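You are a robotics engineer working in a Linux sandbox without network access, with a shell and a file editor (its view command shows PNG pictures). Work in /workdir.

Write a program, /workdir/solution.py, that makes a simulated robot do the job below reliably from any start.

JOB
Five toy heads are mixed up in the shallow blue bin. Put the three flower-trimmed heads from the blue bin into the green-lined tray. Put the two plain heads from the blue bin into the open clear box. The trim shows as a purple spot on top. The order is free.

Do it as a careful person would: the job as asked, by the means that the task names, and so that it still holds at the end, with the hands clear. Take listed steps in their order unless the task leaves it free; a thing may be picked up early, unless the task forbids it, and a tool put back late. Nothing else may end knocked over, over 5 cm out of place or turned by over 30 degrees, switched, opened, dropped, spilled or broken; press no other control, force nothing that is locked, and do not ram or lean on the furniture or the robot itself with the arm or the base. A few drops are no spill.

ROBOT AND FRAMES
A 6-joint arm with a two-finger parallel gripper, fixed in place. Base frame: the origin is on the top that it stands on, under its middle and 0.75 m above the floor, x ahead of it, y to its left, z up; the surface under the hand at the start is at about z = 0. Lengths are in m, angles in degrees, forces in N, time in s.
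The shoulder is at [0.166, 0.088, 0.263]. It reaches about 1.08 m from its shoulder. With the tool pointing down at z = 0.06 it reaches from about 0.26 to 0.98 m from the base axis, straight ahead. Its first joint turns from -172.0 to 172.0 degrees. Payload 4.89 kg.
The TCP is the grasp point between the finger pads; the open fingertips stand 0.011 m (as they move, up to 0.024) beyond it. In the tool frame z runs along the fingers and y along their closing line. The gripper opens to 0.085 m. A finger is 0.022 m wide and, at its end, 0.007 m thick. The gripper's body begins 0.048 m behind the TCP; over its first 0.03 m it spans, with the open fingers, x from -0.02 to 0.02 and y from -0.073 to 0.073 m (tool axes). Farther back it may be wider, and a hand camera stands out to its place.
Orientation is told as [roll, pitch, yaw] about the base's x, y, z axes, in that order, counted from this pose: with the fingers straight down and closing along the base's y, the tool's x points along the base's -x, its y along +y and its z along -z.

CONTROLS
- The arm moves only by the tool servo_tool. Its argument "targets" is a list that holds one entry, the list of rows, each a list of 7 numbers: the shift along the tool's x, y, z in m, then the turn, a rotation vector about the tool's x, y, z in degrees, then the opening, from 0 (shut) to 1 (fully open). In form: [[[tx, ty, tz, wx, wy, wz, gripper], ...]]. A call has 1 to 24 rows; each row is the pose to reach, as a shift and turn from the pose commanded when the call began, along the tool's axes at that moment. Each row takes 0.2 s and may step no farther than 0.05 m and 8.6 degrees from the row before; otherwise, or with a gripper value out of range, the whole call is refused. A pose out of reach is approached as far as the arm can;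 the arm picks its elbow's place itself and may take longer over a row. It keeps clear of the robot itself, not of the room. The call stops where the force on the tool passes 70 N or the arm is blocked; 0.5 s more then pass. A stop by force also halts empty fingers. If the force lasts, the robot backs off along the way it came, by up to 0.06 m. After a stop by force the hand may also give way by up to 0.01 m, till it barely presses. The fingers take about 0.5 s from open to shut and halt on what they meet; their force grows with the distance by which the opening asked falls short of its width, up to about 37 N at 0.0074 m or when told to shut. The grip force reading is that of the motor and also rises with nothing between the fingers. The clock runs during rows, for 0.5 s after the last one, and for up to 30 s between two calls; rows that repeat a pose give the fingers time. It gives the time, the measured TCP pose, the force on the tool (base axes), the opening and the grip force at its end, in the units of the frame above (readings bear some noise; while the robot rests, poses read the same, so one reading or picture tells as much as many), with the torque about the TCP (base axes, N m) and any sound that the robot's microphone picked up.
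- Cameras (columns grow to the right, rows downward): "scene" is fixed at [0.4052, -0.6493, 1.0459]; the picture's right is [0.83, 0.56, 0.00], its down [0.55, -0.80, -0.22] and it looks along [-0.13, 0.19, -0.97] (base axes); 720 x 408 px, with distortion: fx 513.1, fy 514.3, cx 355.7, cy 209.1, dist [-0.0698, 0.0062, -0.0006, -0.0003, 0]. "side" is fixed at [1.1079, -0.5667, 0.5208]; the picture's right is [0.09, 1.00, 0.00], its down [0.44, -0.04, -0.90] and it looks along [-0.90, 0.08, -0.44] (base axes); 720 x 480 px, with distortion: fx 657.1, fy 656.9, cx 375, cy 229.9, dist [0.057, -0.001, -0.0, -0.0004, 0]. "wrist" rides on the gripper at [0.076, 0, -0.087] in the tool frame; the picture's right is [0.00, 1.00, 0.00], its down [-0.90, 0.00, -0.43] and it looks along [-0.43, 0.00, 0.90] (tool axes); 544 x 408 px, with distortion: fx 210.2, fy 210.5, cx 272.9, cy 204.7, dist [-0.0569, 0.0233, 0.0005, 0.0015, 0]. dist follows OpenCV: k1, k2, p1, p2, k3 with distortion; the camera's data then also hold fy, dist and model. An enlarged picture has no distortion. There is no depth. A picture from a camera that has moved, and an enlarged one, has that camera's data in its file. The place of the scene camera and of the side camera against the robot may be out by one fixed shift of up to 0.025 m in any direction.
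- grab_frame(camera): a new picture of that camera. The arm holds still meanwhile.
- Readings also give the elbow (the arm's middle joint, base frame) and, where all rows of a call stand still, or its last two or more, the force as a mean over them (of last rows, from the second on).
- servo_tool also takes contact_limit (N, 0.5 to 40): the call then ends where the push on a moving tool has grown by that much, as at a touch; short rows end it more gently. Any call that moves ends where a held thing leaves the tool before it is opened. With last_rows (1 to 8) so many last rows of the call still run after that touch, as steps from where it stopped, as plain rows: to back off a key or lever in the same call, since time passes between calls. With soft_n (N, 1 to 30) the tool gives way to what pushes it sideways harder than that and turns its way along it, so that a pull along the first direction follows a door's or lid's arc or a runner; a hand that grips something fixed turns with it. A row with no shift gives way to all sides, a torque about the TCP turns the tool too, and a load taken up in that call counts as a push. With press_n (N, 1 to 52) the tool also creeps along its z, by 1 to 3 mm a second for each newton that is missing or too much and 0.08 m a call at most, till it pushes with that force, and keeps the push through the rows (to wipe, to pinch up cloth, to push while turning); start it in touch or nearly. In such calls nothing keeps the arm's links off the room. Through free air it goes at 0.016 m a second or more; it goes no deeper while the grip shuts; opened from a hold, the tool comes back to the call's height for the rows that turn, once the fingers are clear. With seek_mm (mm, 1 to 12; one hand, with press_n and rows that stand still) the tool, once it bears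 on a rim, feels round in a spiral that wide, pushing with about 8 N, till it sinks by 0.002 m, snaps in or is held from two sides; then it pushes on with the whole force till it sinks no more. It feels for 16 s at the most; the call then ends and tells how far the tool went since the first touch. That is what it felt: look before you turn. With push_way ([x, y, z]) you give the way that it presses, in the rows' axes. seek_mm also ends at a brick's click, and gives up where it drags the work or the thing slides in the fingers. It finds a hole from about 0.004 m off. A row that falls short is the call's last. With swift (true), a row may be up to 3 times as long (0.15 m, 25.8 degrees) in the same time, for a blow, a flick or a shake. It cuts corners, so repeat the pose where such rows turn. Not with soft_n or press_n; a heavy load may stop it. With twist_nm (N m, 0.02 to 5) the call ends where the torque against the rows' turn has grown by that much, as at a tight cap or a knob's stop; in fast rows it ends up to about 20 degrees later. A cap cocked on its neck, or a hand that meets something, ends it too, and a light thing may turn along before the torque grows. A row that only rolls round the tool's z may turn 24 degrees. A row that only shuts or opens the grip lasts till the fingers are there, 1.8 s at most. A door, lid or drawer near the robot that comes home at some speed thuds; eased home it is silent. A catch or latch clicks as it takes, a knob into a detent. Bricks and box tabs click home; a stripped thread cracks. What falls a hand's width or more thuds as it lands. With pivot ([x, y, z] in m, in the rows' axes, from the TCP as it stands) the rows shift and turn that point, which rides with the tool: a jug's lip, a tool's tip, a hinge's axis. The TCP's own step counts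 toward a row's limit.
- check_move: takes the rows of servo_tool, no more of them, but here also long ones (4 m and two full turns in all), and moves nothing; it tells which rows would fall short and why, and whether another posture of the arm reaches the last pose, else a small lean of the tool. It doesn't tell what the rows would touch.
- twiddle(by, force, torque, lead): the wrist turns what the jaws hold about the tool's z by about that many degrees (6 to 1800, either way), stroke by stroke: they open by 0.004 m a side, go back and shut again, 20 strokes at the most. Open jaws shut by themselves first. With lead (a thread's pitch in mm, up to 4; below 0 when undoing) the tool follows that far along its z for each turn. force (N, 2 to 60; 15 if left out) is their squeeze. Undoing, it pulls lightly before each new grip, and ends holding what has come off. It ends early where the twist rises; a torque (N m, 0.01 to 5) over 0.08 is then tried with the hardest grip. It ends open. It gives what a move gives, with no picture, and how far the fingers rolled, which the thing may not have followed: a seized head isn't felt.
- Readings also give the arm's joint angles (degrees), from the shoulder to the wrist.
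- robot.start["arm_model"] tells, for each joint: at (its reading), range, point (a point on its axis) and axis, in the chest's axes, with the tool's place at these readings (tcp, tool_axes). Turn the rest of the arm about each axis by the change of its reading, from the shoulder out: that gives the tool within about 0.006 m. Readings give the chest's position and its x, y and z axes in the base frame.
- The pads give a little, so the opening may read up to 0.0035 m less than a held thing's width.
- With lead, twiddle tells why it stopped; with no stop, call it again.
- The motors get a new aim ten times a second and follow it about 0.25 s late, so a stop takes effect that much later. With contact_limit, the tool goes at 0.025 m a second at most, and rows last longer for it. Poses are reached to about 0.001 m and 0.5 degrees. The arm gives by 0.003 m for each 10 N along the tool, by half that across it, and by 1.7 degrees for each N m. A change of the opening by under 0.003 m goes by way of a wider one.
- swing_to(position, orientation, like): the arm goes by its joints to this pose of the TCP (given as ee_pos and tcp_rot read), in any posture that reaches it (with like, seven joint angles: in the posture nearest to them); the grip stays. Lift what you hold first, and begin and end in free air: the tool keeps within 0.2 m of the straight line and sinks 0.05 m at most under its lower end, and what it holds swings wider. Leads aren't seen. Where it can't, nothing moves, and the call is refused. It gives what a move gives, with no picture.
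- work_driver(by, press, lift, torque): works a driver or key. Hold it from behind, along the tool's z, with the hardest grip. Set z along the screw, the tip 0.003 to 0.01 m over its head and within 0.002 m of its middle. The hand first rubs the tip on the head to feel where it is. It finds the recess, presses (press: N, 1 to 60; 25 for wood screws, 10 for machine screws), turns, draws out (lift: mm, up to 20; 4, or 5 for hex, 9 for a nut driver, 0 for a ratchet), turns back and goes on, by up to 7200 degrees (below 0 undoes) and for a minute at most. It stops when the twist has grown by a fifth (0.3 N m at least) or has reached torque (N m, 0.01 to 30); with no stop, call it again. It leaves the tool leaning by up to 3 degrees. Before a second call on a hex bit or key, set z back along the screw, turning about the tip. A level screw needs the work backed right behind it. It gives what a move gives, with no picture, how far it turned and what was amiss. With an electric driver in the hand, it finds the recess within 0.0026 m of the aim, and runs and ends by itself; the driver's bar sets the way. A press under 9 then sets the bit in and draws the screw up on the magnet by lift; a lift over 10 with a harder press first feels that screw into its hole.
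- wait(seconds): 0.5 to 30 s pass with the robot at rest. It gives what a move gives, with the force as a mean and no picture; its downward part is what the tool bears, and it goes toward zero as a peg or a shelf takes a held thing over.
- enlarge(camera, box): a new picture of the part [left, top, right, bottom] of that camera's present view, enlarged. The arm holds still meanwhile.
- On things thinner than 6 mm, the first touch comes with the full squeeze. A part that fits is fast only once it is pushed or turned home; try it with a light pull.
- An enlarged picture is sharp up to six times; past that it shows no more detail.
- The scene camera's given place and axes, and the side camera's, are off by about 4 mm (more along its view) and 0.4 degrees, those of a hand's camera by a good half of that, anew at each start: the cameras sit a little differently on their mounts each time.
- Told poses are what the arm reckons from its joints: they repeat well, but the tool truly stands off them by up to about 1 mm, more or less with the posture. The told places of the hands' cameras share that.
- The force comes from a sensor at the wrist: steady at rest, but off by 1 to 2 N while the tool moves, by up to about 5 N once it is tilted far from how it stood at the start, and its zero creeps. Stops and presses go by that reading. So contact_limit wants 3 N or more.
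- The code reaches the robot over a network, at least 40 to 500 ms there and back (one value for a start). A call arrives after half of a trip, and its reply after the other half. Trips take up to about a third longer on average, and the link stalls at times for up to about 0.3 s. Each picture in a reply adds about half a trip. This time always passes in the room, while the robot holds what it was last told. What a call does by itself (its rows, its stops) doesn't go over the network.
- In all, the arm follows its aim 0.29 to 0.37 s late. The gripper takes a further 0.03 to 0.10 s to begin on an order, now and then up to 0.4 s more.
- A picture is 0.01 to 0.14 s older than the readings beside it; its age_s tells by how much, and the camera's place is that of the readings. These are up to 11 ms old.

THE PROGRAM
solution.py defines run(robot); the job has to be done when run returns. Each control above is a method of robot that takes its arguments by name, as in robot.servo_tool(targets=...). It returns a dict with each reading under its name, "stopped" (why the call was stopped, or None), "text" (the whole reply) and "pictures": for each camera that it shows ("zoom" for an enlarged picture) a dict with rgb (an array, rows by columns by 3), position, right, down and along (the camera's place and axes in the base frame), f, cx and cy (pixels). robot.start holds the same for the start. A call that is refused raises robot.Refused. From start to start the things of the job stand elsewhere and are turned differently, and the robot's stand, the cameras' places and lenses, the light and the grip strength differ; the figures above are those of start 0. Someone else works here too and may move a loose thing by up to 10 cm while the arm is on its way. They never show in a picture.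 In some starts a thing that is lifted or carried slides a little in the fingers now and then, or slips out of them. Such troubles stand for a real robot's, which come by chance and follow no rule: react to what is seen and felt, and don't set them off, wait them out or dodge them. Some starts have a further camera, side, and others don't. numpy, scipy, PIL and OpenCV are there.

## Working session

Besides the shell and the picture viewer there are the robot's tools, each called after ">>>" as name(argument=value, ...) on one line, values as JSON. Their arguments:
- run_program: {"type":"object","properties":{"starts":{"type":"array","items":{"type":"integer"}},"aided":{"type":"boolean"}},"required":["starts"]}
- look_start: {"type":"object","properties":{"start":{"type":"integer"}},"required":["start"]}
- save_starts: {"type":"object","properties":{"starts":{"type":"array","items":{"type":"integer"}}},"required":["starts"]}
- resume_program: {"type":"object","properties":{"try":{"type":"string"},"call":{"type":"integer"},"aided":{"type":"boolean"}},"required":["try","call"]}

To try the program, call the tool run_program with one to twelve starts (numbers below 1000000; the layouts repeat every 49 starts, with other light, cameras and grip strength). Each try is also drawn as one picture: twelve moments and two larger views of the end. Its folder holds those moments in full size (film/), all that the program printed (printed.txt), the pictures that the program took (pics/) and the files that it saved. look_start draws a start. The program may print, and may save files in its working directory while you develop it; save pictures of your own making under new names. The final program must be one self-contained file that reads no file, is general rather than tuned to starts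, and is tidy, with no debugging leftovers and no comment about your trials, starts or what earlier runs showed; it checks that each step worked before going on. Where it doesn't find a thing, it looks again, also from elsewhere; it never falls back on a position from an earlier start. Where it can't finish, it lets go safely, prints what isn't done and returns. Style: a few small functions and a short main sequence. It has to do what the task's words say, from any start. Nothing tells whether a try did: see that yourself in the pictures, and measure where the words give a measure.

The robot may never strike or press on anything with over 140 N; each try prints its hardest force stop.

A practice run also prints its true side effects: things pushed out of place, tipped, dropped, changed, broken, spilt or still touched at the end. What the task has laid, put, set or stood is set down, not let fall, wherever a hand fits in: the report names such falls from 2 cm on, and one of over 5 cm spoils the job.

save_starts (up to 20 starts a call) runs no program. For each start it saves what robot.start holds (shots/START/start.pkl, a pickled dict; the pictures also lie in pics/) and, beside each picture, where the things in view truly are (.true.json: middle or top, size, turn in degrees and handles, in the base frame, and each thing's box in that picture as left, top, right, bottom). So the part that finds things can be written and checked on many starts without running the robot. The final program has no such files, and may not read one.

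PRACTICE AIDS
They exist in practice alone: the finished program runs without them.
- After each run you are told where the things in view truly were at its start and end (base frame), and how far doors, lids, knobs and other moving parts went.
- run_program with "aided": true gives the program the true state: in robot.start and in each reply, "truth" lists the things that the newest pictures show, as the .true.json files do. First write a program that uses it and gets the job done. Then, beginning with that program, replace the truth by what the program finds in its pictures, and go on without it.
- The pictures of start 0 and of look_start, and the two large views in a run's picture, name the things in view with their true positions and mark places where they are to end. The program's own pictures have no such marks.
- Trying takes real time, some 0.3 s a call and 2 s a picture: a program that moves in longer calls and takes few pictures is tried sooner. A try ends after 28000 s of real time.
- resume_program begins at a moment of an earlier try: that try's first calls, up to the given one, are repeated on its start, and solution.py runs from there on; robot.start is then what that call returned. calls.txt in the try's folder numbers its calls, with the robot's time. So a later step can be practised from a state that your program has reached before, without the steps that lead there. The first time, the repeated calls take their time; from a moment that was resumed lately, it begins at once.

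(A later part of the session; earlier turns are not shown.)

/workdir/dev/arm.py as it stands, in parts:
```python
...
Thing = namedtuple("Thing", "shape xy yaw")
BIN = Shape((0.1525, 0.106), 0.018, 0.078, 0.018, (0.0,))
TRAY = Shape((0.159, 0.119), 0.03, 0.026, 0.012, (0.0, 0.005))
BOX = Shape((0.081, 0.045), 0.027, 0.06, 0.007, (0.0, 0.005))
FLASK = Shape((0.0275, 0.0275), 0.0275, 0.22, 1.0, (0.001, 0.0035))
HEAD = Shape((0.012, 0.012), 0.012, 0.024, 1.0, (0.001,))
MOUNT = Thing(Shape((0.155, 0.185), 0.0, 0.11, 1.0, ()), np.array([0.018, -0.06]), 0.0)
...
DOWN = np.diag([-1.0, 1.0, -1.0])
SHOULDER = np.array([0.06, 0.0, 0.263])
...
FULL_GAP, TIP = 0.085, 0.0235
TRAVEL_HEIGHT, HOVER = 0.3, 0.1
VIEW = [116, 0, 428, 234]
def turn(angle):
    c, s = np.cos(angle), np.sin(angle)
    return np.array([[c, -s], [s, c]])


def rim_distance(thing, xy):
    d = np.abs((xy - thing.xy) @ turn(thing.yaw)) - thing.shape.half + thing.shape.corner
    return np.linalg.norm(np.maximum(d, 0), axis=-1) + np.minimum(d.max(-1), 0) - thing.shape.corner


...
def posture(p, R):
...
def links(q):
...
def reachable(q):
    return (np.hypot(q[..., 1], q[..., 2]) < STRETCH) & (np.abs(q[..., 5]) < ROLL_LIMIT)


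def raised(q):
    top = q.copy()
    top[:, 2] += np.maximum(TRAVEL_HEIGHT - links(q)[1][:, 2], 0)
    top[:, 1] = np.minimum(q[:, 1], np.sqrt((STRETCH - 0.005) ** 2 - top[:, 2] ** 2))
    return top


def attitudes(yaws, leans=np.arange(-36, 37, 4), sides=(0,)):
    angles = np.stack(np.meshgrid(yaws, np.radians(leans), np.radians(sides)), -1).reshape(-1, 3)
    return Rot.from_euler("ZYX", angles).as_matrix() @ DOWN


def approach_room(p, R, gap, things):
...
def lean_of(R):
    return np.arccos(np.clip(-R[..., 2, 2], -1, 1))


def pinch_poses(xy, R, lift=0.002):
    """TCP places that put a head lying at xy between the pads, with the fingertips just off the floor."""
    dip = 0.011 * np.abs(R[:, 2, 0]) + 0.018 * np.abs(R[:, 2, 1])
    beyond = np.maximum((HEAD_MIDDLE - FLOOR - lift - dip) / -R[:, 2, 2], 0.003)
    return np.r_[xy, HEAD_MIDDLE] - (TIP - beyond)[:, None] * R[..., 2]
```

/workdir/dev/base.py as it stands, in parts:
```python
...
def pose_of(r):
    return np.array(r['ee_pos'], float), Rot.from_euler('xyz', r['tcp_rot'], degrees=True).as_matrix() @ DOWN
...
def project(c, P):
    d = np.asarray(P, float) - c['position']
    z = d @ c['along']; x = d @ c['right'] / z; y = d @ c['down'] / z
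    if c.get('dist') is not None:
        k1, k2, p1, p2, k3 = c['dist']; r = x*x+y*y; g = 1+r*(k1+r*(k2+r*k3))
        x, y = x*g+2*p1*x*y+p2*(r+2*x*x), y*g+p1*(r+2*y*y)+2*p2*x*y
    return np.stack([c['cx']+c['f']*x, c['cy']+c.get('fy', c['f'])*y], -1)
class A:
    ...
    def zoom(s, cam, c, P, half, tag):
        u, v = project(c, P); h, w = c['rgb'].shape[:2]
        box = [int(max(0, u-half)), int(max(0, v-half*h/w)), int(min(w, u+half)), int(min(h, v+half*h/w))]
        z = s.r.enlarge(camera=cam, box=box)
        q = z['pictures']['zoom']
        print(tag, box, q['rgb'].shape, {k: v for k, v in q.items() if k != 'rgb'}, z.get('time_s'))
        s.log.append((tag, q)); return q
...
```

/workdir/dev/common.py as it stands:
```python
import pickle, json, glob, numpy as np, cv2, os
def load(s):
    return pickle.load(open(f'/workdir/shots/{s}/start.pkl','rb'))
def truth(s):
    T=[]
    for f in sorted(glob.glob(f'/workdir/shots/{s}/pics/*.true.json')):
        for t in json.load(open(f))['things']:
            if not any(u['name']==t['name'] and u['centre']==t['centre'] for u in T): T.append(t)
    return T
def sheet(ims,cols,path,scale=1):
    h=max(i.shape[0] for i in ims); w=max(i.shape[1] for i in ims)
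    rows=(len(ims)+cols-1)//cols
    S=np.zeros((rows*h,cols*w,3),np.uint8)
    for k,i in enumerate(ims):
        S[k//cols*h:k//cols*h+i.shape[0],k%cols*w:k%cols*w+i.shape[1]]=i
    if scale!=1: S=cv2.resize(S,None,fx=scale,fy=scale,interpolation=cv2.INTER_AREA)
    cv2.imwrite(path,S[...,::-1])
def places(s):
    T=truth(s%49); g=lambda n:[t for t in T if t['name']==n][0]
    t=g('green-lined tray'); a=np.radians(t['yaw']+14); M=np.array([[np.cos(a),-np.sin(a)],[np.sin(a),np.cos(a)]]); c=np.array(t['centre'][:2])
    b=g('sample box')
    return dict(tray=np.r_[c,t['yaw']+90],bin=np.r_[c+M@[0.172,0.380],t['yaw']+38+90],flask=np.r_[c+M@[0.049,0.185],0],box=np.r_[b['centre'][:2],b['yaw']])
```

```bash
cd /workdir/dev; cat > mot.py <<'E'


class Arm:
    def __init__(self, robot):
        self.robot, self.state, self.gap = robot, robot.start, FULL_GAP

    def pose(self):
        R = Rot.from_euler("xyz", self.state["tcp_rot"], degrees=True).as_matrix() @ DOWN
        return np.array(self.state["ee_pos"]), R

    def send(self, p, R, **options):
        p0, R0 = self.pose()
        turns = Rot.from_matrix(R0.T @ R).as_rotvec(degrees=True)
        rows = np.c_[(p - p0) @ R0, turns, np.full(len(p), self.gap / FULL_GAP)]
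        self.state = self.robot.servo_tool(targets=[rows.tolist()], **options)
        return not self.state["stopped"]

    def move(self, goal, step=0.04, **options):
        start = posture(*self.pose())
        _, p, R = links(np.linspace(start, goal, 21))
        turns = Rot.from_matrix(R[:-1].transpose(0, 2, 1) @ R[1:]).magnitude()
        rows = 30 * max(np.linalg.norm(np.diff(p, axis=0), axis=1).max() / step, np.degrees(turns.max()) / 7.5)
        if rows > 23:
            return self.move((start + goal) / 2, step, **options) and self.move(goal, step, **options)
        t = np.linspace(0, 1, int(rows) + 3)[1:, None]
        return self.send(*links(start + (goal - start) * t * t * (3 - 2 * t))[1:], **options)

    def grip(self, gap):
        self.gap = gap
        self.state = self.robot.servo_tool(targets=[[[0.0] * 6 + [gap / FULL_GAP]]])
        return self.state["finger_gap"]

    def rise(self):
        return self.move(raised(posture(*self.pose())[None])[0])
E
cat > x1.py <<'E'


def show(a, tag, p=None):
    s = a.state
    print(tag, s['ee_pos'], None if p is None else np.round((np.array(s['ee_pos']) - p) * 1000, 1), 'F', s['contact_force'], 'gap', s['finger_gap'], s['gripper_force'], 'bend', s['joint angles'][3], s['stopped'], 't', s['time_s'])

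def truths(robot):
    return robot.grab_frame(camera='scene')['truth']

def run(robot):
    a = Arm(robot); T = robot.start['truth']
    get = lambda n: [t for t in T if t['name'] == n][0]
    t = get('green-lined tray'); M = turn(np.radians(t['yaw'] + 14)); c = np.array(t['centre'][:2])
    tray = Thing(TRAY, c, np.radians(t['yaw'] + 90)); b = Thing(BIN, c + M @ [0.172, 0.380], np.radians(t['yaw'] + 128)); flask = Thing(FLASK, c + M @ [0.049, 0.185], 0)
    x = get('sample box'); box = Thing(BOX, np.array(x['centre'][:2]), np.radians(x['yaw']))
    a.rise()
    n = turn(b.yaw) @ [0, 1]
    # draw the bin
    R = attitudes([b.yaw, b.yaw + np.pi], [0]); p = np.tile(np.r_[b.xy + n * 0.1, 0.08], (2, 1))
    room = approach_room(p, R, 0.04, [flask]); print(room); k = room.argmax(); p, R = p[k], R[k]
    hover = posture(p - HOVER * R[:, 2], R)
    a.move(raised(hover[None])[0]); a.grip(0.04); show(a, 'above'); a.move(hover); show(a, 'hover', p - HOVER * R[:, 2])
    a.move(posture(p, R), contact_limit=5); show(a, 'down', p)
    a.grip(0.012); show(a, 'pinch', p)
    a.grip(0.006); show(a, 'pinch', p)
    p = p + np.r_[n, 0] * 0.045
    a.move(posture(p, R), contact_limit=15); show(a, 'drawn', p)
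    a.grip(0.04); a.move(posture(p - HOVER * R[:, 2], R)); a.rise()
    b = b._replace(xy=b.xy + 0.045 * n)
    Z = robot.enlarge(camera='wrist', box=VIEW)['truth'] + truths(robot)
    print([(t['name'], t['centre'], t['yaw']) for t in Z if 'bin' in t['name'] or 'flask' in t['name']], b)
    H = {tuple(t['centre'][:2]): t['name'] for t in Z if 'head' in t['name'] and rim_distance(b, np.array(t['centre'][:2])) < -0.01}
    print(H)
    H = [(np.array(k), v) for k, v in H.items()]
    spots = [tray.xy + turn(tray.yaw) @ s for s in ([-0.11, -0.085], [-0.05, -0.087], [-0.11, 0.085])]
    bspots = [box.xy + turn(box.yaw) @ s for s in ([-0.02, 0], [0.02, 0])]
    while H:
        h, name = H.pop()
        R = attitudes(np.radians(np.arange(0, 360, 10)), leans=np.arange(-24, 25, 3), sides=(-6, 0, 6)); p = pinch_poses(h, R)
        room = approach_room(p, R, 0.04, [flask, b] + [Thing(HEAD, g, 0) for g, _ in H])
        cost = np.degrees(lean_of(R)) / 10 + np.maximum(0.012 - room, 0) ** 2 * 1e5 + np.abs(R[:, :2, 1] @ n) + np.abs(R[:, 2, 1]) * 5
        k = cost.argmin(); p, R = p[k], R[k]; print(name, h, 'room', room[k].round(3), 'lean', np.degrees(lean_of(R)).round())
        hover = posture(p - HOVER * R[:, 2], R)
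        a.move(raised(hover[None])[0]); a.move(hover); a.grip(0.04)
        robot.enlarge(camera='wrist', box=VIEW)
        a.move(posture(p - 0.03 * R[:, 2], R)); a.move(posture(p, R), contact_limit=5); show(a, 'down', p)
        a.grip(0); show(a, 'shut', p)
        a.move(hover); robot.grab_frame(camera='wrist'); a.rise(); show(a, 'up')
        dest, spot = (tray, spots.pop()) if 'flower' in name else (box, bspots.pop())
        R = attitudes([dest.yaw + np.pi / 2, dest.yaw - np.pi / 2], leans=np.arange(-12, 13, 4)); p = pinch_poses(spot, R)
        room = approach_room(p, R, 0.03, [flask, dest, MOUNT]); cost = np.degrees(lean_of(R)) / 10 + np.maximum(0.012 - room, 0) ** 2 * 1e5
        k = cost.argmin(); p, R = p[k], R[k]; print(' to', spot.round(3), 'room', room[k].round(3), 'lean', np.degrees(lean_of(R)).round())
        hover = posture(p - HOVER * R[:, 2], R)
        a.move(raised(hover[None])[0]); robot.enlarge(camera='wrist', box=VIEW); a.move(hover)
        a.move(posture(p - 0.06 * R[:, 2], R)); a.move(posture(p, R), contact_limit=4); show(a, 'set', p)
        a.grip(0.03); show(a, 'open', p); a.move(hover); robot.enlarge(camera='wrist', box=VIEW); a.rise()
    R = attitudes([b.yaw, b.yaw + np.pi], [0]); p = np.tile(np.r_[b.xy + n * 0.1, 0.08], (2, 1))
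    room = approach_room(p, R, 0.04, [flask]); k = room.argmax(); p, R = p[k], R[k]
    hover = posture(p - HOVER * R[:, 2], R)
    a.move(raised(hover[None])[0]); a.grip(0.04); a.move(hover); a.move(posture(p, R), contact_limit=5); a.grip(0.006); show(a, 'pinch', p)
    p = p - np.r_[n, 0] * 0.045
    a.move(posture(p, R), contact_limit=15); show(a, 'back', p)
    a.grip(0.04); a.move(posture(p - HOVER * R[:, 2], R)); a.rise()
E
cat arm.py mot.py x1.py > ../solution.py
```

```text
(no output)
```

>>> run_program(starts=[1], aided=true)

```text
start 1: the program ran to its end; ended at 238 s after 121 calls; force stops 0; side effects: none; picture: runs/006_start1/film.png
truly, at the start (base frame, m): flower-trimmed head middle [0.932, -0.293, 0.016], turned -46.0 degrees; green-lined tray middle [0.586, -0.413, 0.013], turned -59.0 degrees; flower-trimmed head middle [1.033, -0.203, 0.015], turned -46.0 degrees; flower-trimmed head middle [1.003, -0.278, 0.016], turned -45.0 degrees; plain toy head middle [0.974, -0.352, 0.013], turned -45.0 degrees; sample box middle [0.821, 0.008, 0.03], turned -21.0 degrees; plain toy head middle [0.962, -0.218, 0.014], turned -45.0 degrees; bear cub figure middle [0.409, -0.186, 0.053], turned -149.0 degrees; bear cub figure middle [0.417, -0.157, 0.047], turned 4.0 degrees; bear cub figure middle [0.498, -0.2, 0.048], turned 3.0 degrees; bear cub figure middle [0.45, -0.147, 0.041], turned -30.0 degrees; bear cub figure middle [0.465, -0.162, 0.038], turned 123.0 degrees; bear cub figure middle [0.421, -0.113, 0.042], turned -31.0 degrees; bear cub figure middle [0.418, -0.092, 0.043], turned 123.0 degrees; bear cub figure middle [0.442, -0.189, 0.04], turned -31.0 degrees; bear cub figure middle [0.449, -0.095, 0.04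], turned 80.0 degrees
truly, at the end (base frame, m): flower-trimmed head middle [0.554, -0.54, 0.014], turned -99.0 degrees; green-lined tray middle [0.586, -0.413, 0.013], turned -59.0 degrees; flower-trimmed head middle [0.593, -0.511, 0.016], turned -47.0 degrees; flower-trimmed head middle [0.444, -0.399, 0.015], turned -79.0 degrees; plain toy head middle [0.802, 0.011, 0.013], turned 105.0 degrees; sample box middle [0.821, 0.008, 0.03], turned -21.0 degrees; plain toy head middle [0.839, 0.001, 0.013], turned -136.0 degrees; flask lid middle [0.751, -0.316, 0.197], turned -45.0 degrees; vacuum flask middle [0.751, -0.316, 0.1], turned -45.0 degrees; shallow bin middle [0.976, -0.262, 0.039], turned -21.0 degrees; liner sheet middle [0.987, -0.265, 0.014], its own corners [[0.848, -0.354, 0.004], [1.015, -0.416, 0.054], [1.107, -0.172, 0.055], [0.941, -0.109, 0.005]], 93% lying open; tyre bag middle [0.739, -0.164, 0.025]; plastic flower middle [0.792, -0.338, 0.002], turned -29.0 degrees; plain toy head middle [0.904, -0.43, 0.031], turned 135.0 degrees; plain toy head middle [0.875, -0.415, 0.019], turned -12.0 degrees; plain toy head middle [0.88, -0.432, 0.028], turned 78.0 degrees
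truly, parts that move: bench scale tare button slides from 0 (shut) to 2 (open) mm: -0 at the start, -0 to -0 on the way, -0 at the end
 102.5
flower-trimmed head [ 0.961 -0.259] room 0.01 lean 11.0
down [0.9606, -0.2635, 0.0398] [ 1.8 -1.5  7.1] F [-0.4, -1.0, -0.5] gap 0.0403 0.1 bend 11.3 None t 121.7
shut [0.9605, -0.2638, 0.0434] [ 1.7 -1.8 10.7] F [-0.9, -1.4, 15.9] gap 0.0124 41.6 bend 10.4 None t 122.8
up [0.9083, -0.2545, 0.2995] None F [0.1, -0.8, -0.8] gap 0.0124 42.4 bend 15.8 None t 127.1
 to [ 0.448 -0.397] room 0.008 lean 0.0
set [0.4478, -0.3968, 0.049] [-0.1 -0.  19.5] F [0.0, -1.1, 1.1] gap 0.0124 42.0 bend 115.4 stopped in row 3: the force on the tool changed by as much as was asked; the commanded pose now lies on the row's line, as far along as the tool got t 139.0
open [0.4478, -0.3967, 0.049] [-0.1  0.1 19.5] F [0.2, -0.8, -0.3] gap 0.0301 0.1 bend 115.0 None t 140.2
flower-trimmed head [ 0.99  -0.184] room 0.011 lean 7.0
down [0.9873, -0.1835, 0.0309] [-0.6 -0.1 -0.9] F [-0.3, -0.3, -0.2] gap 0.04 0.0 bend 15.8 None t 158.5
shut [0.9872, -0.1835, 0.0313] [-0.7 -0.1 -0.5] F [-0.1, -0.4, 0.7] gap 0.0208 41.8 bend 15.7 None t 159.7
up [0.945, -0.1686, 0.2998] None F [0.5, -0.6, -0.4] gap 0.0208 41.9 bend 17.1 None t 163.9
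 to [ 0.588 -0.513] room 0.009 lean 4.0
set [0.5867, -0.5113, 0.0455] [-0.6  1.  15.3] F [-0.4, -0.4, -0.7] gap 0.0208 41.3 bend 84.5 stopped in row 4: the force on the tool changed by as much as was asked; the commanded pose now lies on the row's line, as far along as the tool got t 175.8
open [0.5869, -0.5112, 0.0455] [-0.4  1.1 15.3] F [-0.3, -0.3, -0.5] gap 0.0304 0.2 bend 84.4 None t 177.0
flower-trimmed head [ 0.891 -0.275] room 0.014 lean 3.0
down [0.8932, -0.2759, 0.0342] [ 1.4 -0.6  4.2] F [-0.7, -0.3, -0.4] gap 0.0403 0.0 bend 34.5 None t 192.7
shut [0.894, -0.2757, 0.0343] [ 2.2 -0.4  4.3] F [-0.3, -0.7, -0.2] gap 0.0208 41.6 bend 34.8 None t 194.1
up [0.8689, -0.2638, 0.2997] None F [-0.3, -0.2, -0.6] gap 0.0208 41.8 bend 17.1 None t 198.4
 to [ 0.535 -0.543] room 0.008 lean 0.0
set [0.5355, -0.5421, 0.0446] [ 0.   0.4 15.1] F [-0.6, -0.5, -0.2] gap 0.0205 42.1 bend 83.4 stopped in row 4: the force on the tool changed by as much as was asked; the commanded pose now lies on the row's line, as far along as the tool got t 209.7
open [0.5354, -0.5419, 0.045] [-0.1  0.6 15.5] F [-0.4, -0.8, -0.8] gap 0.0301 0.0 bend 83.4 None t 210.8
pinch [0.8416, -0.2144, 0.0809] [ 0.6 -0.4  0.9] F [-0.4, 0.1, -0.4] gap 0.0136 28.4 bend 61.9 None t 229.9
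back [0.8824, -0.2292, 0.0805] [-0.6  0.9  0.5] F [-1.5, -1.0, 3.2] gap 0.0136 29.1 bend 48.8 None t 232.4
```

```bash
cd /workdir; cat runs/006_start1/printed.txt | cut -c1-260 | head -40; ls runs/006_start1/pics | head -60
```

```text
[0.05303749 0.059     ]
above [0.8831, -0.2299, 0.3007] None F [-0.4, -0.5, -0.1] gap 0.04 0.0 bend 26.9 None t 8.1
hover [0.8835, -0.2305, 0.1796] [ 0.5 -0.4 -0.4] F [0.0, -0.3, 0.3] gap 0.04 0.2 bend 42.6 None t 10.1
down [0.8824, -0.2303, 0.0799] [-0.6 -0.2 -0.1] F [0.0, -0.5, 0.2] gap 0.04 0.0 bend 48.3 None t 14.8
pinch [0.8826, -0.2304, 0.0803] [-0.4 -0.3  0.3] F [0.5, -0.6, 0.7] gap 0.0139 7.1 bend 48.4 None t 16.0
pinch [0.8825, -0.2305, 0.0803] [-0.5 -0.4  0.3] F [-0.7, -0.5, -0.1] gap 0.0136 32.1 bend 48.7 None t 17.0
drawn [0.841, -0.2132, 0.0809] [0.  0.8 0.9] F [0.9, -1.0, 0.7] gap 0.0136 32.2 bend 62.6 None t 19.5
[('flask lid', [0.751, -0.316, 0.197], -45.0), ('vacuum flask', [0.751, -0.316, 0.1], -45.0), ('shallow bin', [0.934, -0.247, 0.039], -21.0), ('flask lid', [0.751, -0.316, 0.197], -45.0), ('vacuum flask', [0.751, -0.316, 0.1], -45.0), ('shallow bin', [0.934, -
{(0.891, -0.275): 'flower-trimmed head', (0.99, -0.184): 'flower-trimmed head', (0.961, -0.259): 'flower-trimmed head', (0.933, -0.334): 'plain toy head', (0.92, -0.201): 'plain toy head'}
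plain toy head [ 0.92  -0.201] room 0.017 lean 3.0
down [0.9204, -0.201, 0.0297] [-0.4  0.3 -0.3] F [-0.6, -0.3, -0.4] gap 0.04 0.0 bend 31.3 None t 36.9
shut [0.9207, -0.2019, 0.0301] [-0.1 -0.6  0.1] F [-0.1, -0.6, 0.0] gap 0.0211 41.9 bend 30.9 None t 38.3
up [0.8908, -0.1896, 0.2996] None F [-0.3, -0.5, -0.6] gap 0.0211 41.7 bend 17.6 None t 42.6
 to [0.84  0.001] room 0.008 lean 0.0
set [0.8401, 0.0005, 0.0303] [ 0.4 -0.3  0.8] F [-0.4, -0.2, 1.4] gap 0.0211 42.2 bend 70.2 None t 54.4
open [0.8399, 0.0005, 0.0298] [ 0.2 -0.3  0.3] F [0.4, -0.4, 0.2] gap 0.0304 0.0 bend 70.1 None t 55.6
plain toy head [ 0.933 -0.334] room 0.008 lean 6.0
down [0.9346, -0.333, 0.0388] [ 1.9 -0.8  8.3] F [0.0, 0.2, -0.1] gap 0.0403 0.1 bend 13.8 None t 77.9
shut [0.9348, -0.3331, 0.0389] [ 2.1 -0.9  8.4] F [0.1, 0.1, 0.8] gap 0.0201 41.8 bend 14.7 None t 79.3
up [0.8889, -0.2986, 0.2991] None F [0.3, -0.5, -0.1] gap 0.0201 42.1 bend 16.3 None t 83.7
 to [0.802 0.015] room 0.008 lean 0.0
set [0.802, 0.0148, 0.0392] [-0.3 -0.4  9.7] F [0.1, -0.5, 1.0] gap 0.0201 41.3 bend 79.1 stopped in row 4: the force on the tool changed by as much as was asked; the commanded pose now lies on the row's line, as far along as the tool got t 101.3
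open [0.8018, 0.0148, 0.0392] [-0.5 -0.4  9.7] F [0.0, -0.7, -0.2] gap 0.0304 0.1 bend 79.1 None t 102.5
flower-trimmed head [ 0.961 -0.259] room 0.01 lean 11.0
down [0.9606, -0.2635, 0.0398] [ 1.8 -1.5  7.1] F [-0.4, -1.0, -0.5] gap 0.0403 0.1 bend 11.3 None t 121.7
shut [0.9605, -0.2638, 0.0434] [ 1.7 -1.8 10.7] F [-0.9, -1.4, 15.9] gap 0.0124 41.6 bend 10.4 None t 122.8
up [0.9083, -0.2545, 0.2995] None F [0.1, -0.8, -0.8] gap 0.0124 42.4 bend 15.8 None t 127.1
 to [ 0.448 -0.397] room 0.008 lean 0.0
set [0.4478, -0.3968, 0.049] [-0.1 -0.  19.5] F [0.0, -1.1, 1.1] gap 0.0124 42.0 bend 115.4 stopped in row 3: the force on the tool changed by as much as was asked; the commanded pose now lies on the row's line, as far along as the tool got t 139.0
open [0.4478, -0.3967, 0.049] [-0.1  0.1 19.5] F [0.2, -0.8, -0.3] gap 0.0301 0.1 bend 115.0 None t 140.2
flower-trimmed head [ 0.99  -0.184] room 0.011 lean 7.0
down [0.9873, -0.1835, 0.0309] [-0.6 -0.1 -0.9] F [-0.3, -0.3, -0.2] gap 0.04 0.0 bend 15.8 None t 158.5
shut [0.9872, -0.1835, 0.0313] [-0.7 -0.1 -0.5] F [-0.1, -0.4, 0.7] gap 0.0208 41.8 bend 15.7 None t 159.7
up [0.945, -0.1686, 0.2998] None F [0.5, -0.6, -0.4] gap 0.0208 41.9 bend 17.1 None t 163.9
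 to [ 0.588 -0.513] room 0.009 lean 4.0
set [0.5867, -0.5113, 0.0455] [-0.6  1.  15.3] F [-0.4, -0.4, -0.7] gap 0.0208 41.3 bend 84.5 stopped in row 4: the force on the tool changed by as much as was asked; the commanded pose now lies on the row's line, as far along as the tool got t 175.8
open [0.5869, -0.5112, 0.0455] [-0.4  1.1 15.3] F [-0.3, -0.3, -0.5] gap 0.0304 0.2 bend 84.4 None t 177.0
flower-trimmed head [ 0.891 -0.275] room 0.014 lean 3.0
down [0.8932, -0.2759, 0.0342] [ 1.4 -0.6  4.2] F [-0.7, -0.3, -0.4] gap 0.0403 0.0 bend 34.5 None t 192.7
shut [0.894, -0.2757, 0.0343] [ 2.2 -0.4  4.3] F [-0.3, -0.7, -0.2] gap 0.0208 41.6 bend 34.8 None t 194.1
000_scene.json
000_scene.png
000_side.json
000_side.png
000_wrist.json
000_wrist.png
015_zoom.json
015_zoom.png
016_scene.json
016_scene.png
021_zoom.json
021_zoom.png
028_wrist.json
028_wrist.png
032_zoom.json
032_zoom.png
039_zoom.json
039_zoom.png
048_zoom.json
048_zoom.png
055_wrist.json
055_wrist.png
061_zoom.json
061_zoom.png
068_zoom.json
068_zoom.png
076_zoom.json
076_zoom.png
082_wrist.json
082_wrist.png
086_zoom.json
086_zoom.png
093_zoom.json
093_zoom.png
100_zoom.json
100_zoom.png
106_wrist.json
106_wrist.png
110_zoom.json
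110_zoom.png
117_zoom.json
117_zoom.png
123_zoom.json
123_zoom.png
128_wrist.json
128_wrist.png
132_zoom.json
132_zoom.png
138_zoom.json
138_zoom.png
```

View /workdir/runs/006_start1/film.png

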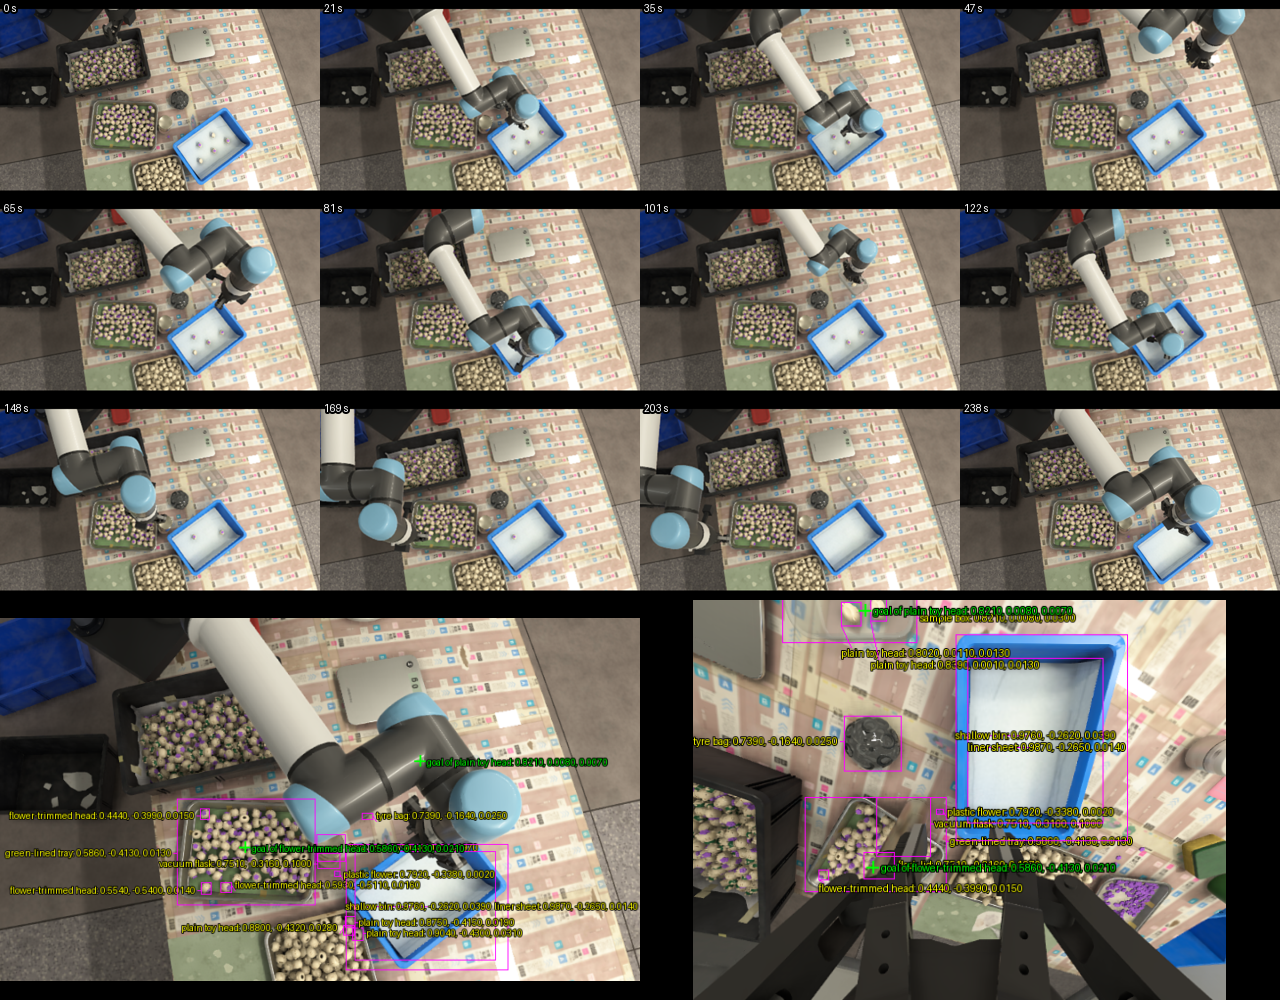

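```bash
cd /workdir; sed -n 1,60p runs/006_start1/calls.txt | cut -c1-170; ls runs/006_start1/film; cat runs/006_start1/pics/016_scene.json | head -c 900; cd dev; cat > ov.py <<'E'
from arm import *
from base import project, pose_of
from common import *
ims=[]
for s in (5,10,33,47):
    d=load(s); p,R=pose_of(d); q=posture(p,R)[None]; J,_,_=links(q)
    for cam in('side',):
        c=d['pictures'][cam]; im=cv2.resize(c['rgb'],None,fx=1.2,fy=1.2).copy()
        for a,b,n in zip(J,J[1:],(8,3,3)):
            for P in np.linspace(a[0],b[0],n):
                uv=project(c,P)*1.2; r=0.043*c['f']*1.2/((P-c['position'])@c['along'])
                cv2.circle(im,tuple(int(x) for x in uv),int(r),(255,0,0),1)
        ims.append(im)
sheet(ims,2,'d.png')
E
python ov.py
```

```text
1 1.2 s servo_tool
2 6.7 s servo_tool
3 8.1 s servo_tool
4 10.1 s servo_tool
5 14.8 s servo_tool
6 16.0 s servo_tool
7 17.0 s servo_tool
8 19.5 s servo_tool
9 20.9 s servo_tool
10 22.6 s servo_tool
11 24.6 s servo_tool
12 24.7 s enlarge
13 24.9 s grab_frame
14 29.9 s servo_tool
15 32.3 s servo_tool
16 33.3 s servo_tool
17 33.4 s enlarge
18 35.0 s servo_tool
19 36.9 s servo_tool
20 38.3 s servo_tool
21 40.1 s servo_tool
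22 40.1 s grab_frame
23 42.6 s servo_tool
24 47.3 s servo_tool
25 47.4 s enlarge
26 49.9 s servo_tool
27 51.2 s servo_tool
28 54.4 s servo_tool
29 55.6 s servo_tool
30 57.3 s servo_tool
31 57.4 s enlarge
32 59.8 s servo_tool
33 65.3 s servo_tool
34 70.7 s servo_tool
35 73.1 s servo_tool
36 74.2 s servo_tool
37 74.3 s enlarge
38 75.9 s servo_tool
39 77.9 s servo_tool
40 79.3 s servo_tool
41 81.2 s servo_tool
42 81.3 s grab_frame
43 83.7 s servo_tool
44 89.0 s servo_tool
45 94.4 s servo_tool
46 94.5 s enlarge
47 96.9 s servo_tool
48 98.3 s servo_tool
49 101.3 s servo_tool
50 102.5 s servo_tool
51 104.3 s servo_tool
52 104.4 s enlarge
53 106.8 s servo_tool
54 110.7 s servo_tool
55 114.4 s servo_tool
56 116.8 s servo_tool
57 118.0 s servo_tool
58 118.1 s enlarge
59 119.7 s servo_tool
60 121.7 s servo_tool
00_0s.png
01_21s.png
02_35s.png
03_47s.png
04_65s.png
05_81s.png
06_101s.png
07_122s.png
08_148s.png
09_169s.png
10_203s.png
11_238s.png
{"position": [0.7697, -0.4059, 1.0296], "right": [0.8296, 0.5584, 0.0], "down": [0.5454, -0.8102, -0.2148], "along": [-0.1199, 0.1782, -0.9767], "f": 481.7, "cx": 355.7, "cy": 209.1, "fy": 482.8, "dist": [-0.0698, 0.0062, -0.0006, -0.0003, 0], "model": "radial", "age_s": 0.036}
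```

View /workdir/dev/d.png

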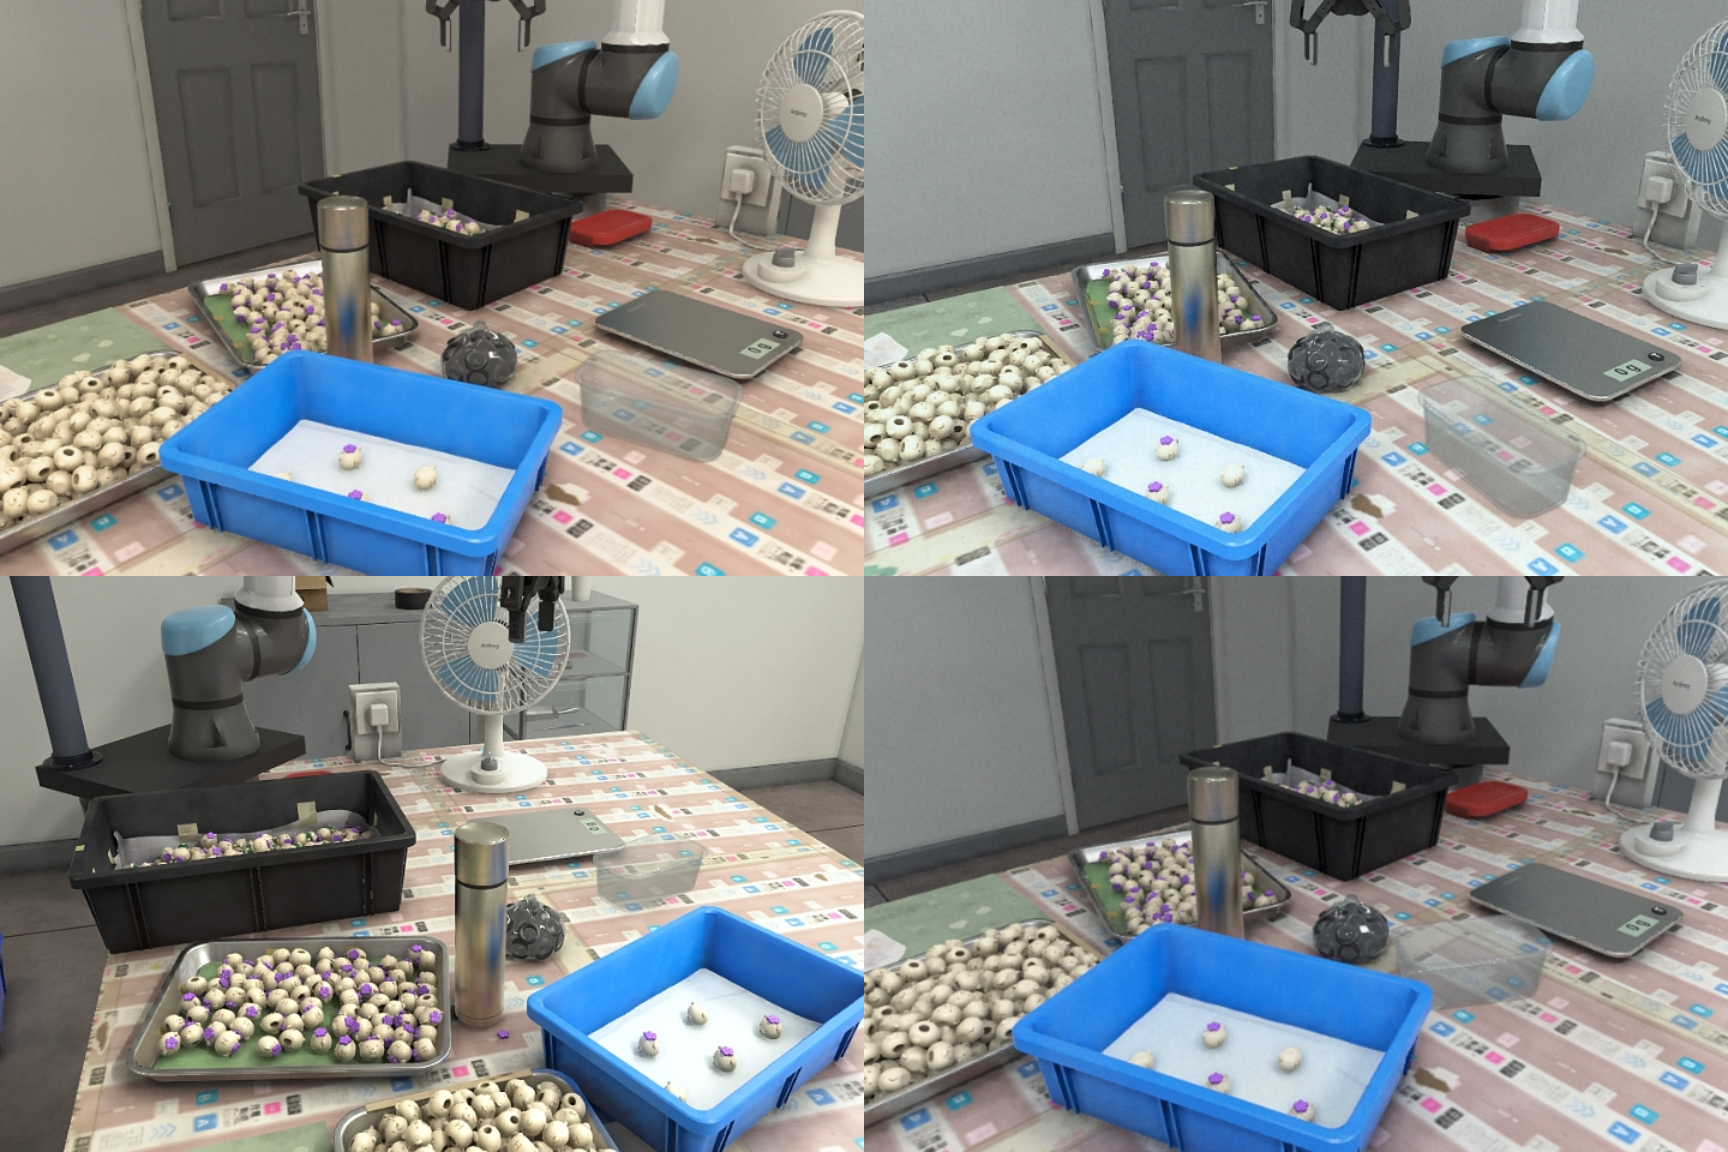

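```bash
cd /workdir/dev; cat > x2.py <<'E'


def run(robot):
    a = Arm(robot); T = robot.start['truth']
    f = np.array([0.7515, -0.3168]); d = f - SHOULDER[:2]; r = np.linalg.norm(d)
    a.rise(); a.grip(0.02)
    for lean, u, v in [(30, -0.1, 0.0), (30, -0.05, 0.0), (30, 0, 0.0), (30, 0, -0.04), (30, 0, 0.04), (30, 0, 0.08), (30, 0, 0.134), (30, 0, 0.18),
                       (30, -0.05, 0.07), (30, -0.05, 0.134), (30, -0.075, 0.07), (30, -0.075, 0.134), (30, -0.1, 0.05), (30, -0.1, -0.05)]:
        swing = np.arctan2(d[1], d[0]) - np.arcsin(v / r); reach = np.sqrt(r * r - v * v) - u
        q = np.array([swing, reach, 0.33 - 0.263, -np.radians(lean), 0, np.radians(160)])
        a.move(q); z = 0.295; res = None
        while z > 0.245:
            q[2] = z - 0.263; a.move(q); m = posture(*a.pose())[2] + 0.263
            if m - z > 0.0022: res = m; break
            z -= 0.004
        print(lean, u, v, 'w1z', None if res is None else round(res - 0.22, 4), 'aim', round(z - 0.22, 4), a.state['contact_force'], a.state['stopped'])
        if (u, v) in ((-0.1, 0), (0, 0), (0, 0.134), (-0.05, 0.07)): robot.enlarge(camera='side', box=[220, 0, 580, 240])
        q[2] = 0.33 - 0.263; a.move(q)
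    a.rise()
E
cat arm.py mot.py x2.py > ../solution.py
```

```text
(no output)
```

>>> run_program(starts=[33], aided=true)

```text
start 33: the program ran to its end; ended at 137 s after 111 calls; force stops 0; side effects: none; picture: runs/007_start33/film.png
truly, at the start (base frame, m): flower-trimmed head middle [0.932, -0.293, 0.016], turned -46.0 degrees; green-lined tray middle [0.586, -0.413, 0.013], turned -59.0 degrees; flower-trimmed head middle [1.033, -0.203, 0.015], turned -46.0 degrees; flower-trimmed head middle [1.003, -0.278, 0.016], turned -45.0 degrees; plain toy head middle [0.974, -0.352, 0.013], turned -45.0 degrees; sample box middle [0.827, 0.046, 0.03], turned 64.0 degrees; plain toy head middle [0.962, -0.218, 0.014], turned -45.0 degrees; bench scale middle [0.633, 0.124, 0.009], turned 135.0 degrees; desk fan vanes middle [0.433, 0.33, 0.265], turned to 0.0 degrees (shut 0.0, open 180.0); bench scale tare button middle [0.655, 0.224, 0.019], slid to -0.0 (shut 0.0, open 0.002); bear cub figure middle [0.449, -0.095, 0.04], turned 80.0 degrees; bear cub figure middle [0.429, -0.075, 0.042], turned 73.0 degrees; bear cub figure middle [0.457, -0.109, 0.033], turned -72.0 degrees; tyre bag middle [0.739, -0.164, 0.025]; flask lid middle [0.751, -0.316, 0.197], turned -45.0 degrees; bear cub figure middle [0.5, -0.164, 0.036], turned 175.0 degrees
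truly, at the end (base frame, m): flower-trimmed head middle [0.932, -0.293, 0.016], turned -47.0 degrees; green-lined tray middle [0.586, -0.413, 0.013], turned -59.0 degrees; flower-trimmed head middle [1.033, -0.203, 0.015], turned -45.0 degrees; flower-trimmed head middle [1.003, -0.278, 0.016], turned -43.0 degrees; plain toy head middle [0.974, -0.352, 0.013], turned -45.0 degrees; sample box middle [0.827, 0.046, 0.03], turned 64.0 degrees; plain toy head middle [0.962, -0.218, 0.014], turned -44.0 degrees; flask lid middle [0.751, -0.317, 0.197], turned -45.0 degrees; plain toy head middle [0.922, -0.463, 0.036], turned -159.0 degrees; plain toy head middle [0.907, -0.478, 0.044], turned -89.0 degrees; plain toy head middle [0.954, -0.476, 0.033], turned 119.0 degrees; plain toy head middle [0.967, -0.504, 0.039], turned 79.0 degrees; plain toy head middle [0.905, -0.451, 0.035], turned -150.0 degrees; plain toy head middle [0.886, -0.477, 0.047], turned -102.0 degrees; plain toy head middle [0.945, -0.51, 0.043], turned 50.0 degrees; plain toy head middle [0.904, -0.43, 0.031], turned 135.0 degrees
truly, parts that move: desk fan vanes turns from 0 (shut) to 180 (open) degrees: 0 at the start, 0 to 0 on the way, 0 at the end; bench scale tare button slides from 0 (shut) to 2 (open) mm: -0 at the start, -0 to -0 on the way, -0 at the end
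30 -0.1 0.0 w1z 0.1369 aim 0.075 [-0.7, 0.4, 0.9] None
30 -0.05 0.0 w1z 0.0567 aim 0.051 [-1.4, 0.3, 0.9] None
30 0 0.0 w1z 0.0632 aim 0.059 [-1.5, 0.6, 0.4] None
30 0 -0.04 w1z 0.0589 aim 0.055 [-1.0, 0.5, 0.9] None
30 0 0.04 w1z 0.0626 aim 0.059 [-1.1, 0.3, 1.0] None
30 0 0.08 w1z 0.0431 aim 0.039 [-0.7, 0.5, 1.0] None
30 0 0.134 w1z 0.0546 aim 0.051 [-0.8, 0.5, 0.8] None
30 0 0.18 w1z 0.0406 aim 0.035 [-0.9, 0.7, 0.7] None
30 -0.05 0.07 w1z 0.0349 aim 0.031 [-3.6, 1.7, 9.1] None
30 -0.05 0.134 w1z 0.0543 aim 0.051 [-1.2, 0.5, 0.7] None
30 -0.075 0.07 w1z 0.1016 aim 0.075 [-1.2, 0.0, 0.9] None
30 -0.075 0.134 w1z 0.0944 aim 0.075 [-0.8, 0.3, 0.9] None
30 -0.1 0.05 w1z 0.0961 aim 0.075 [-1.2, 0.2, 0.6] None
30 -0.1 -0.05 w1z 0.0926 aim 0.075 [-1.2, 0.1, 0.7] None
```

```bash
cd /workdir/dev; python - <<'E'
from common import *
ims=[cv2.imread(f)[...,::-1] for f in sorted(glob.glob('/workdir/runs/007_start33/pics/*zoom.png'))]
sheet(ims,2,'d.png')
E
```

```text
(no output)
```

View /workdir/dev/d.png

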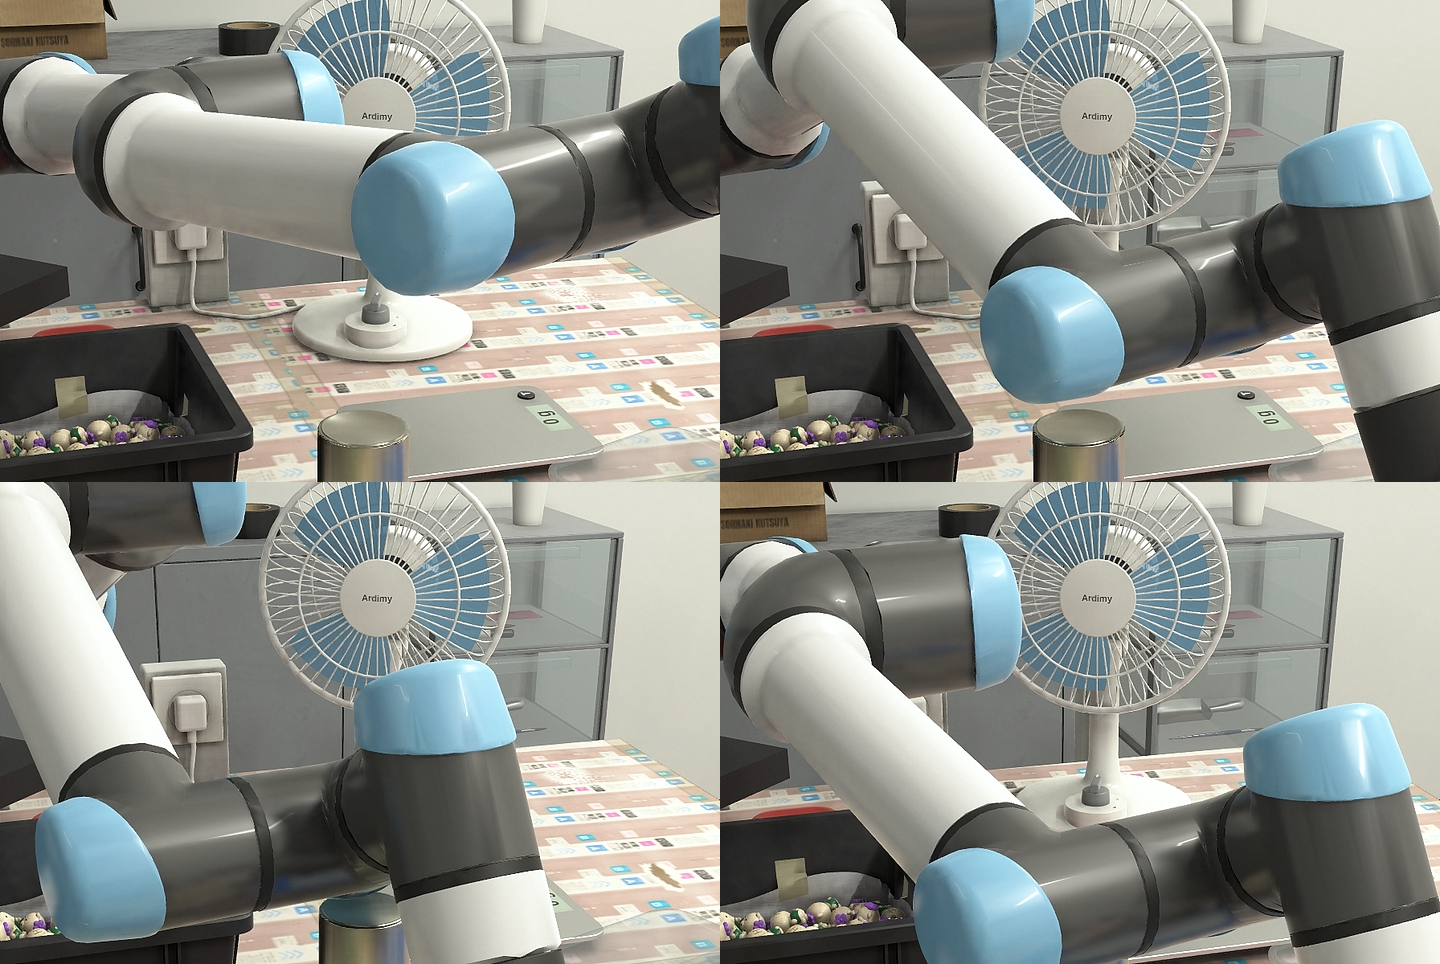

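```bash
cd /workdir/dev; cat > x2.py <<'E'


def run(robot):
    import pickle
    a = Arm(robot); T = robot.start['truth']
    t = [t for t in T if t['name'] == 'green-lined tray'][0]
    f = np.array(t['centre'][:2]) + turn(np.radians(t['yaw'] + 14)) @ [0.049, 0.185]; d = f - SHOULDER[:2]; r = np.linalg.norm(d)
    a.rise(); a.grip(0.02); out = []
    if r > 0.7:
        P = [(35, u, v) for u, v in [(-0.045, -0.07), (-0.045, -0.04), (-0.045, 0.0), (-0.045, 0.04), (-0.045, 0.07), (-0.045, 0.09), (-0.045, 0.11), (-0.045, 0.16), (-0.045, 0.185),
                                  (-0.02, 0.0), (-0.02, 0.09), (0.02, 0), (0.05, 0), (0.07, 0), (0.03, 0.07), (0.03, 0.134), (0, -0.065), (0, -0.075), (0, 0.095), (0, 0.11), (0, 0.16), (0, 0.19)]]
        P += [(20, u, v) for u, v in [(-0.045, 0.134), (0, 0.134), (0.02, 0.134), (-0.03, 0.095), (0, 0.095), (-0.03, 0.17)]]
    else:
        P = [(35, u, v) for u, v in [(-0.075, 0.134), (-0.09, 0.134), (-0.075, 0.09), (-0.075, 0.17), (-0.08, 0.0), (-0.12, 0), (-0.16, 0), (-0.16, -0.05), (-0.16, 0.06), (-0.16, 0.09), (-0.12, 0.08), (-0.08, 0.07), (-0.04, 0), (0, 0)]]
    for lean, u, v in P:
        swing = np.arctan2(d[1], d[0]) - np.arcsin(v / r); reach = np.sqrt(r * r - v * v) - u
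        q = np.array([swing, reach, 0.31 - 0.263, -np.radians(lean), 0, np.radians(160)])
        if not reachable(q): print('far', u, v); continue
        a.move(q); z = 0.289; res = None
        while True:
            q[2] = z - 0.263
            if links(q[None])[1][0, 2] < 0.107: break
            a.move(q); m = posture(*a.pose())
            if m[2] + 0.263 - z > 0.0022: res = m; break
            z -= 0.004
        print(lean, u, v, None if res is None else round(res[2] + 0.263 - 0.22, 4), round(z - 0.22, 3), round(np.linalg.norm(a.state['contact_force'])))
        out.append((f, m, res is not None, a.state['joint angles']))
        q[2] = 0.31 - 0.263; a.move(q)
    a.rise(); pickle.dump(out, open('probe.pkl', 'wb'))
E
cat arm.py mot.py x2.py > ../solution.py
```

```text
(no output)
```

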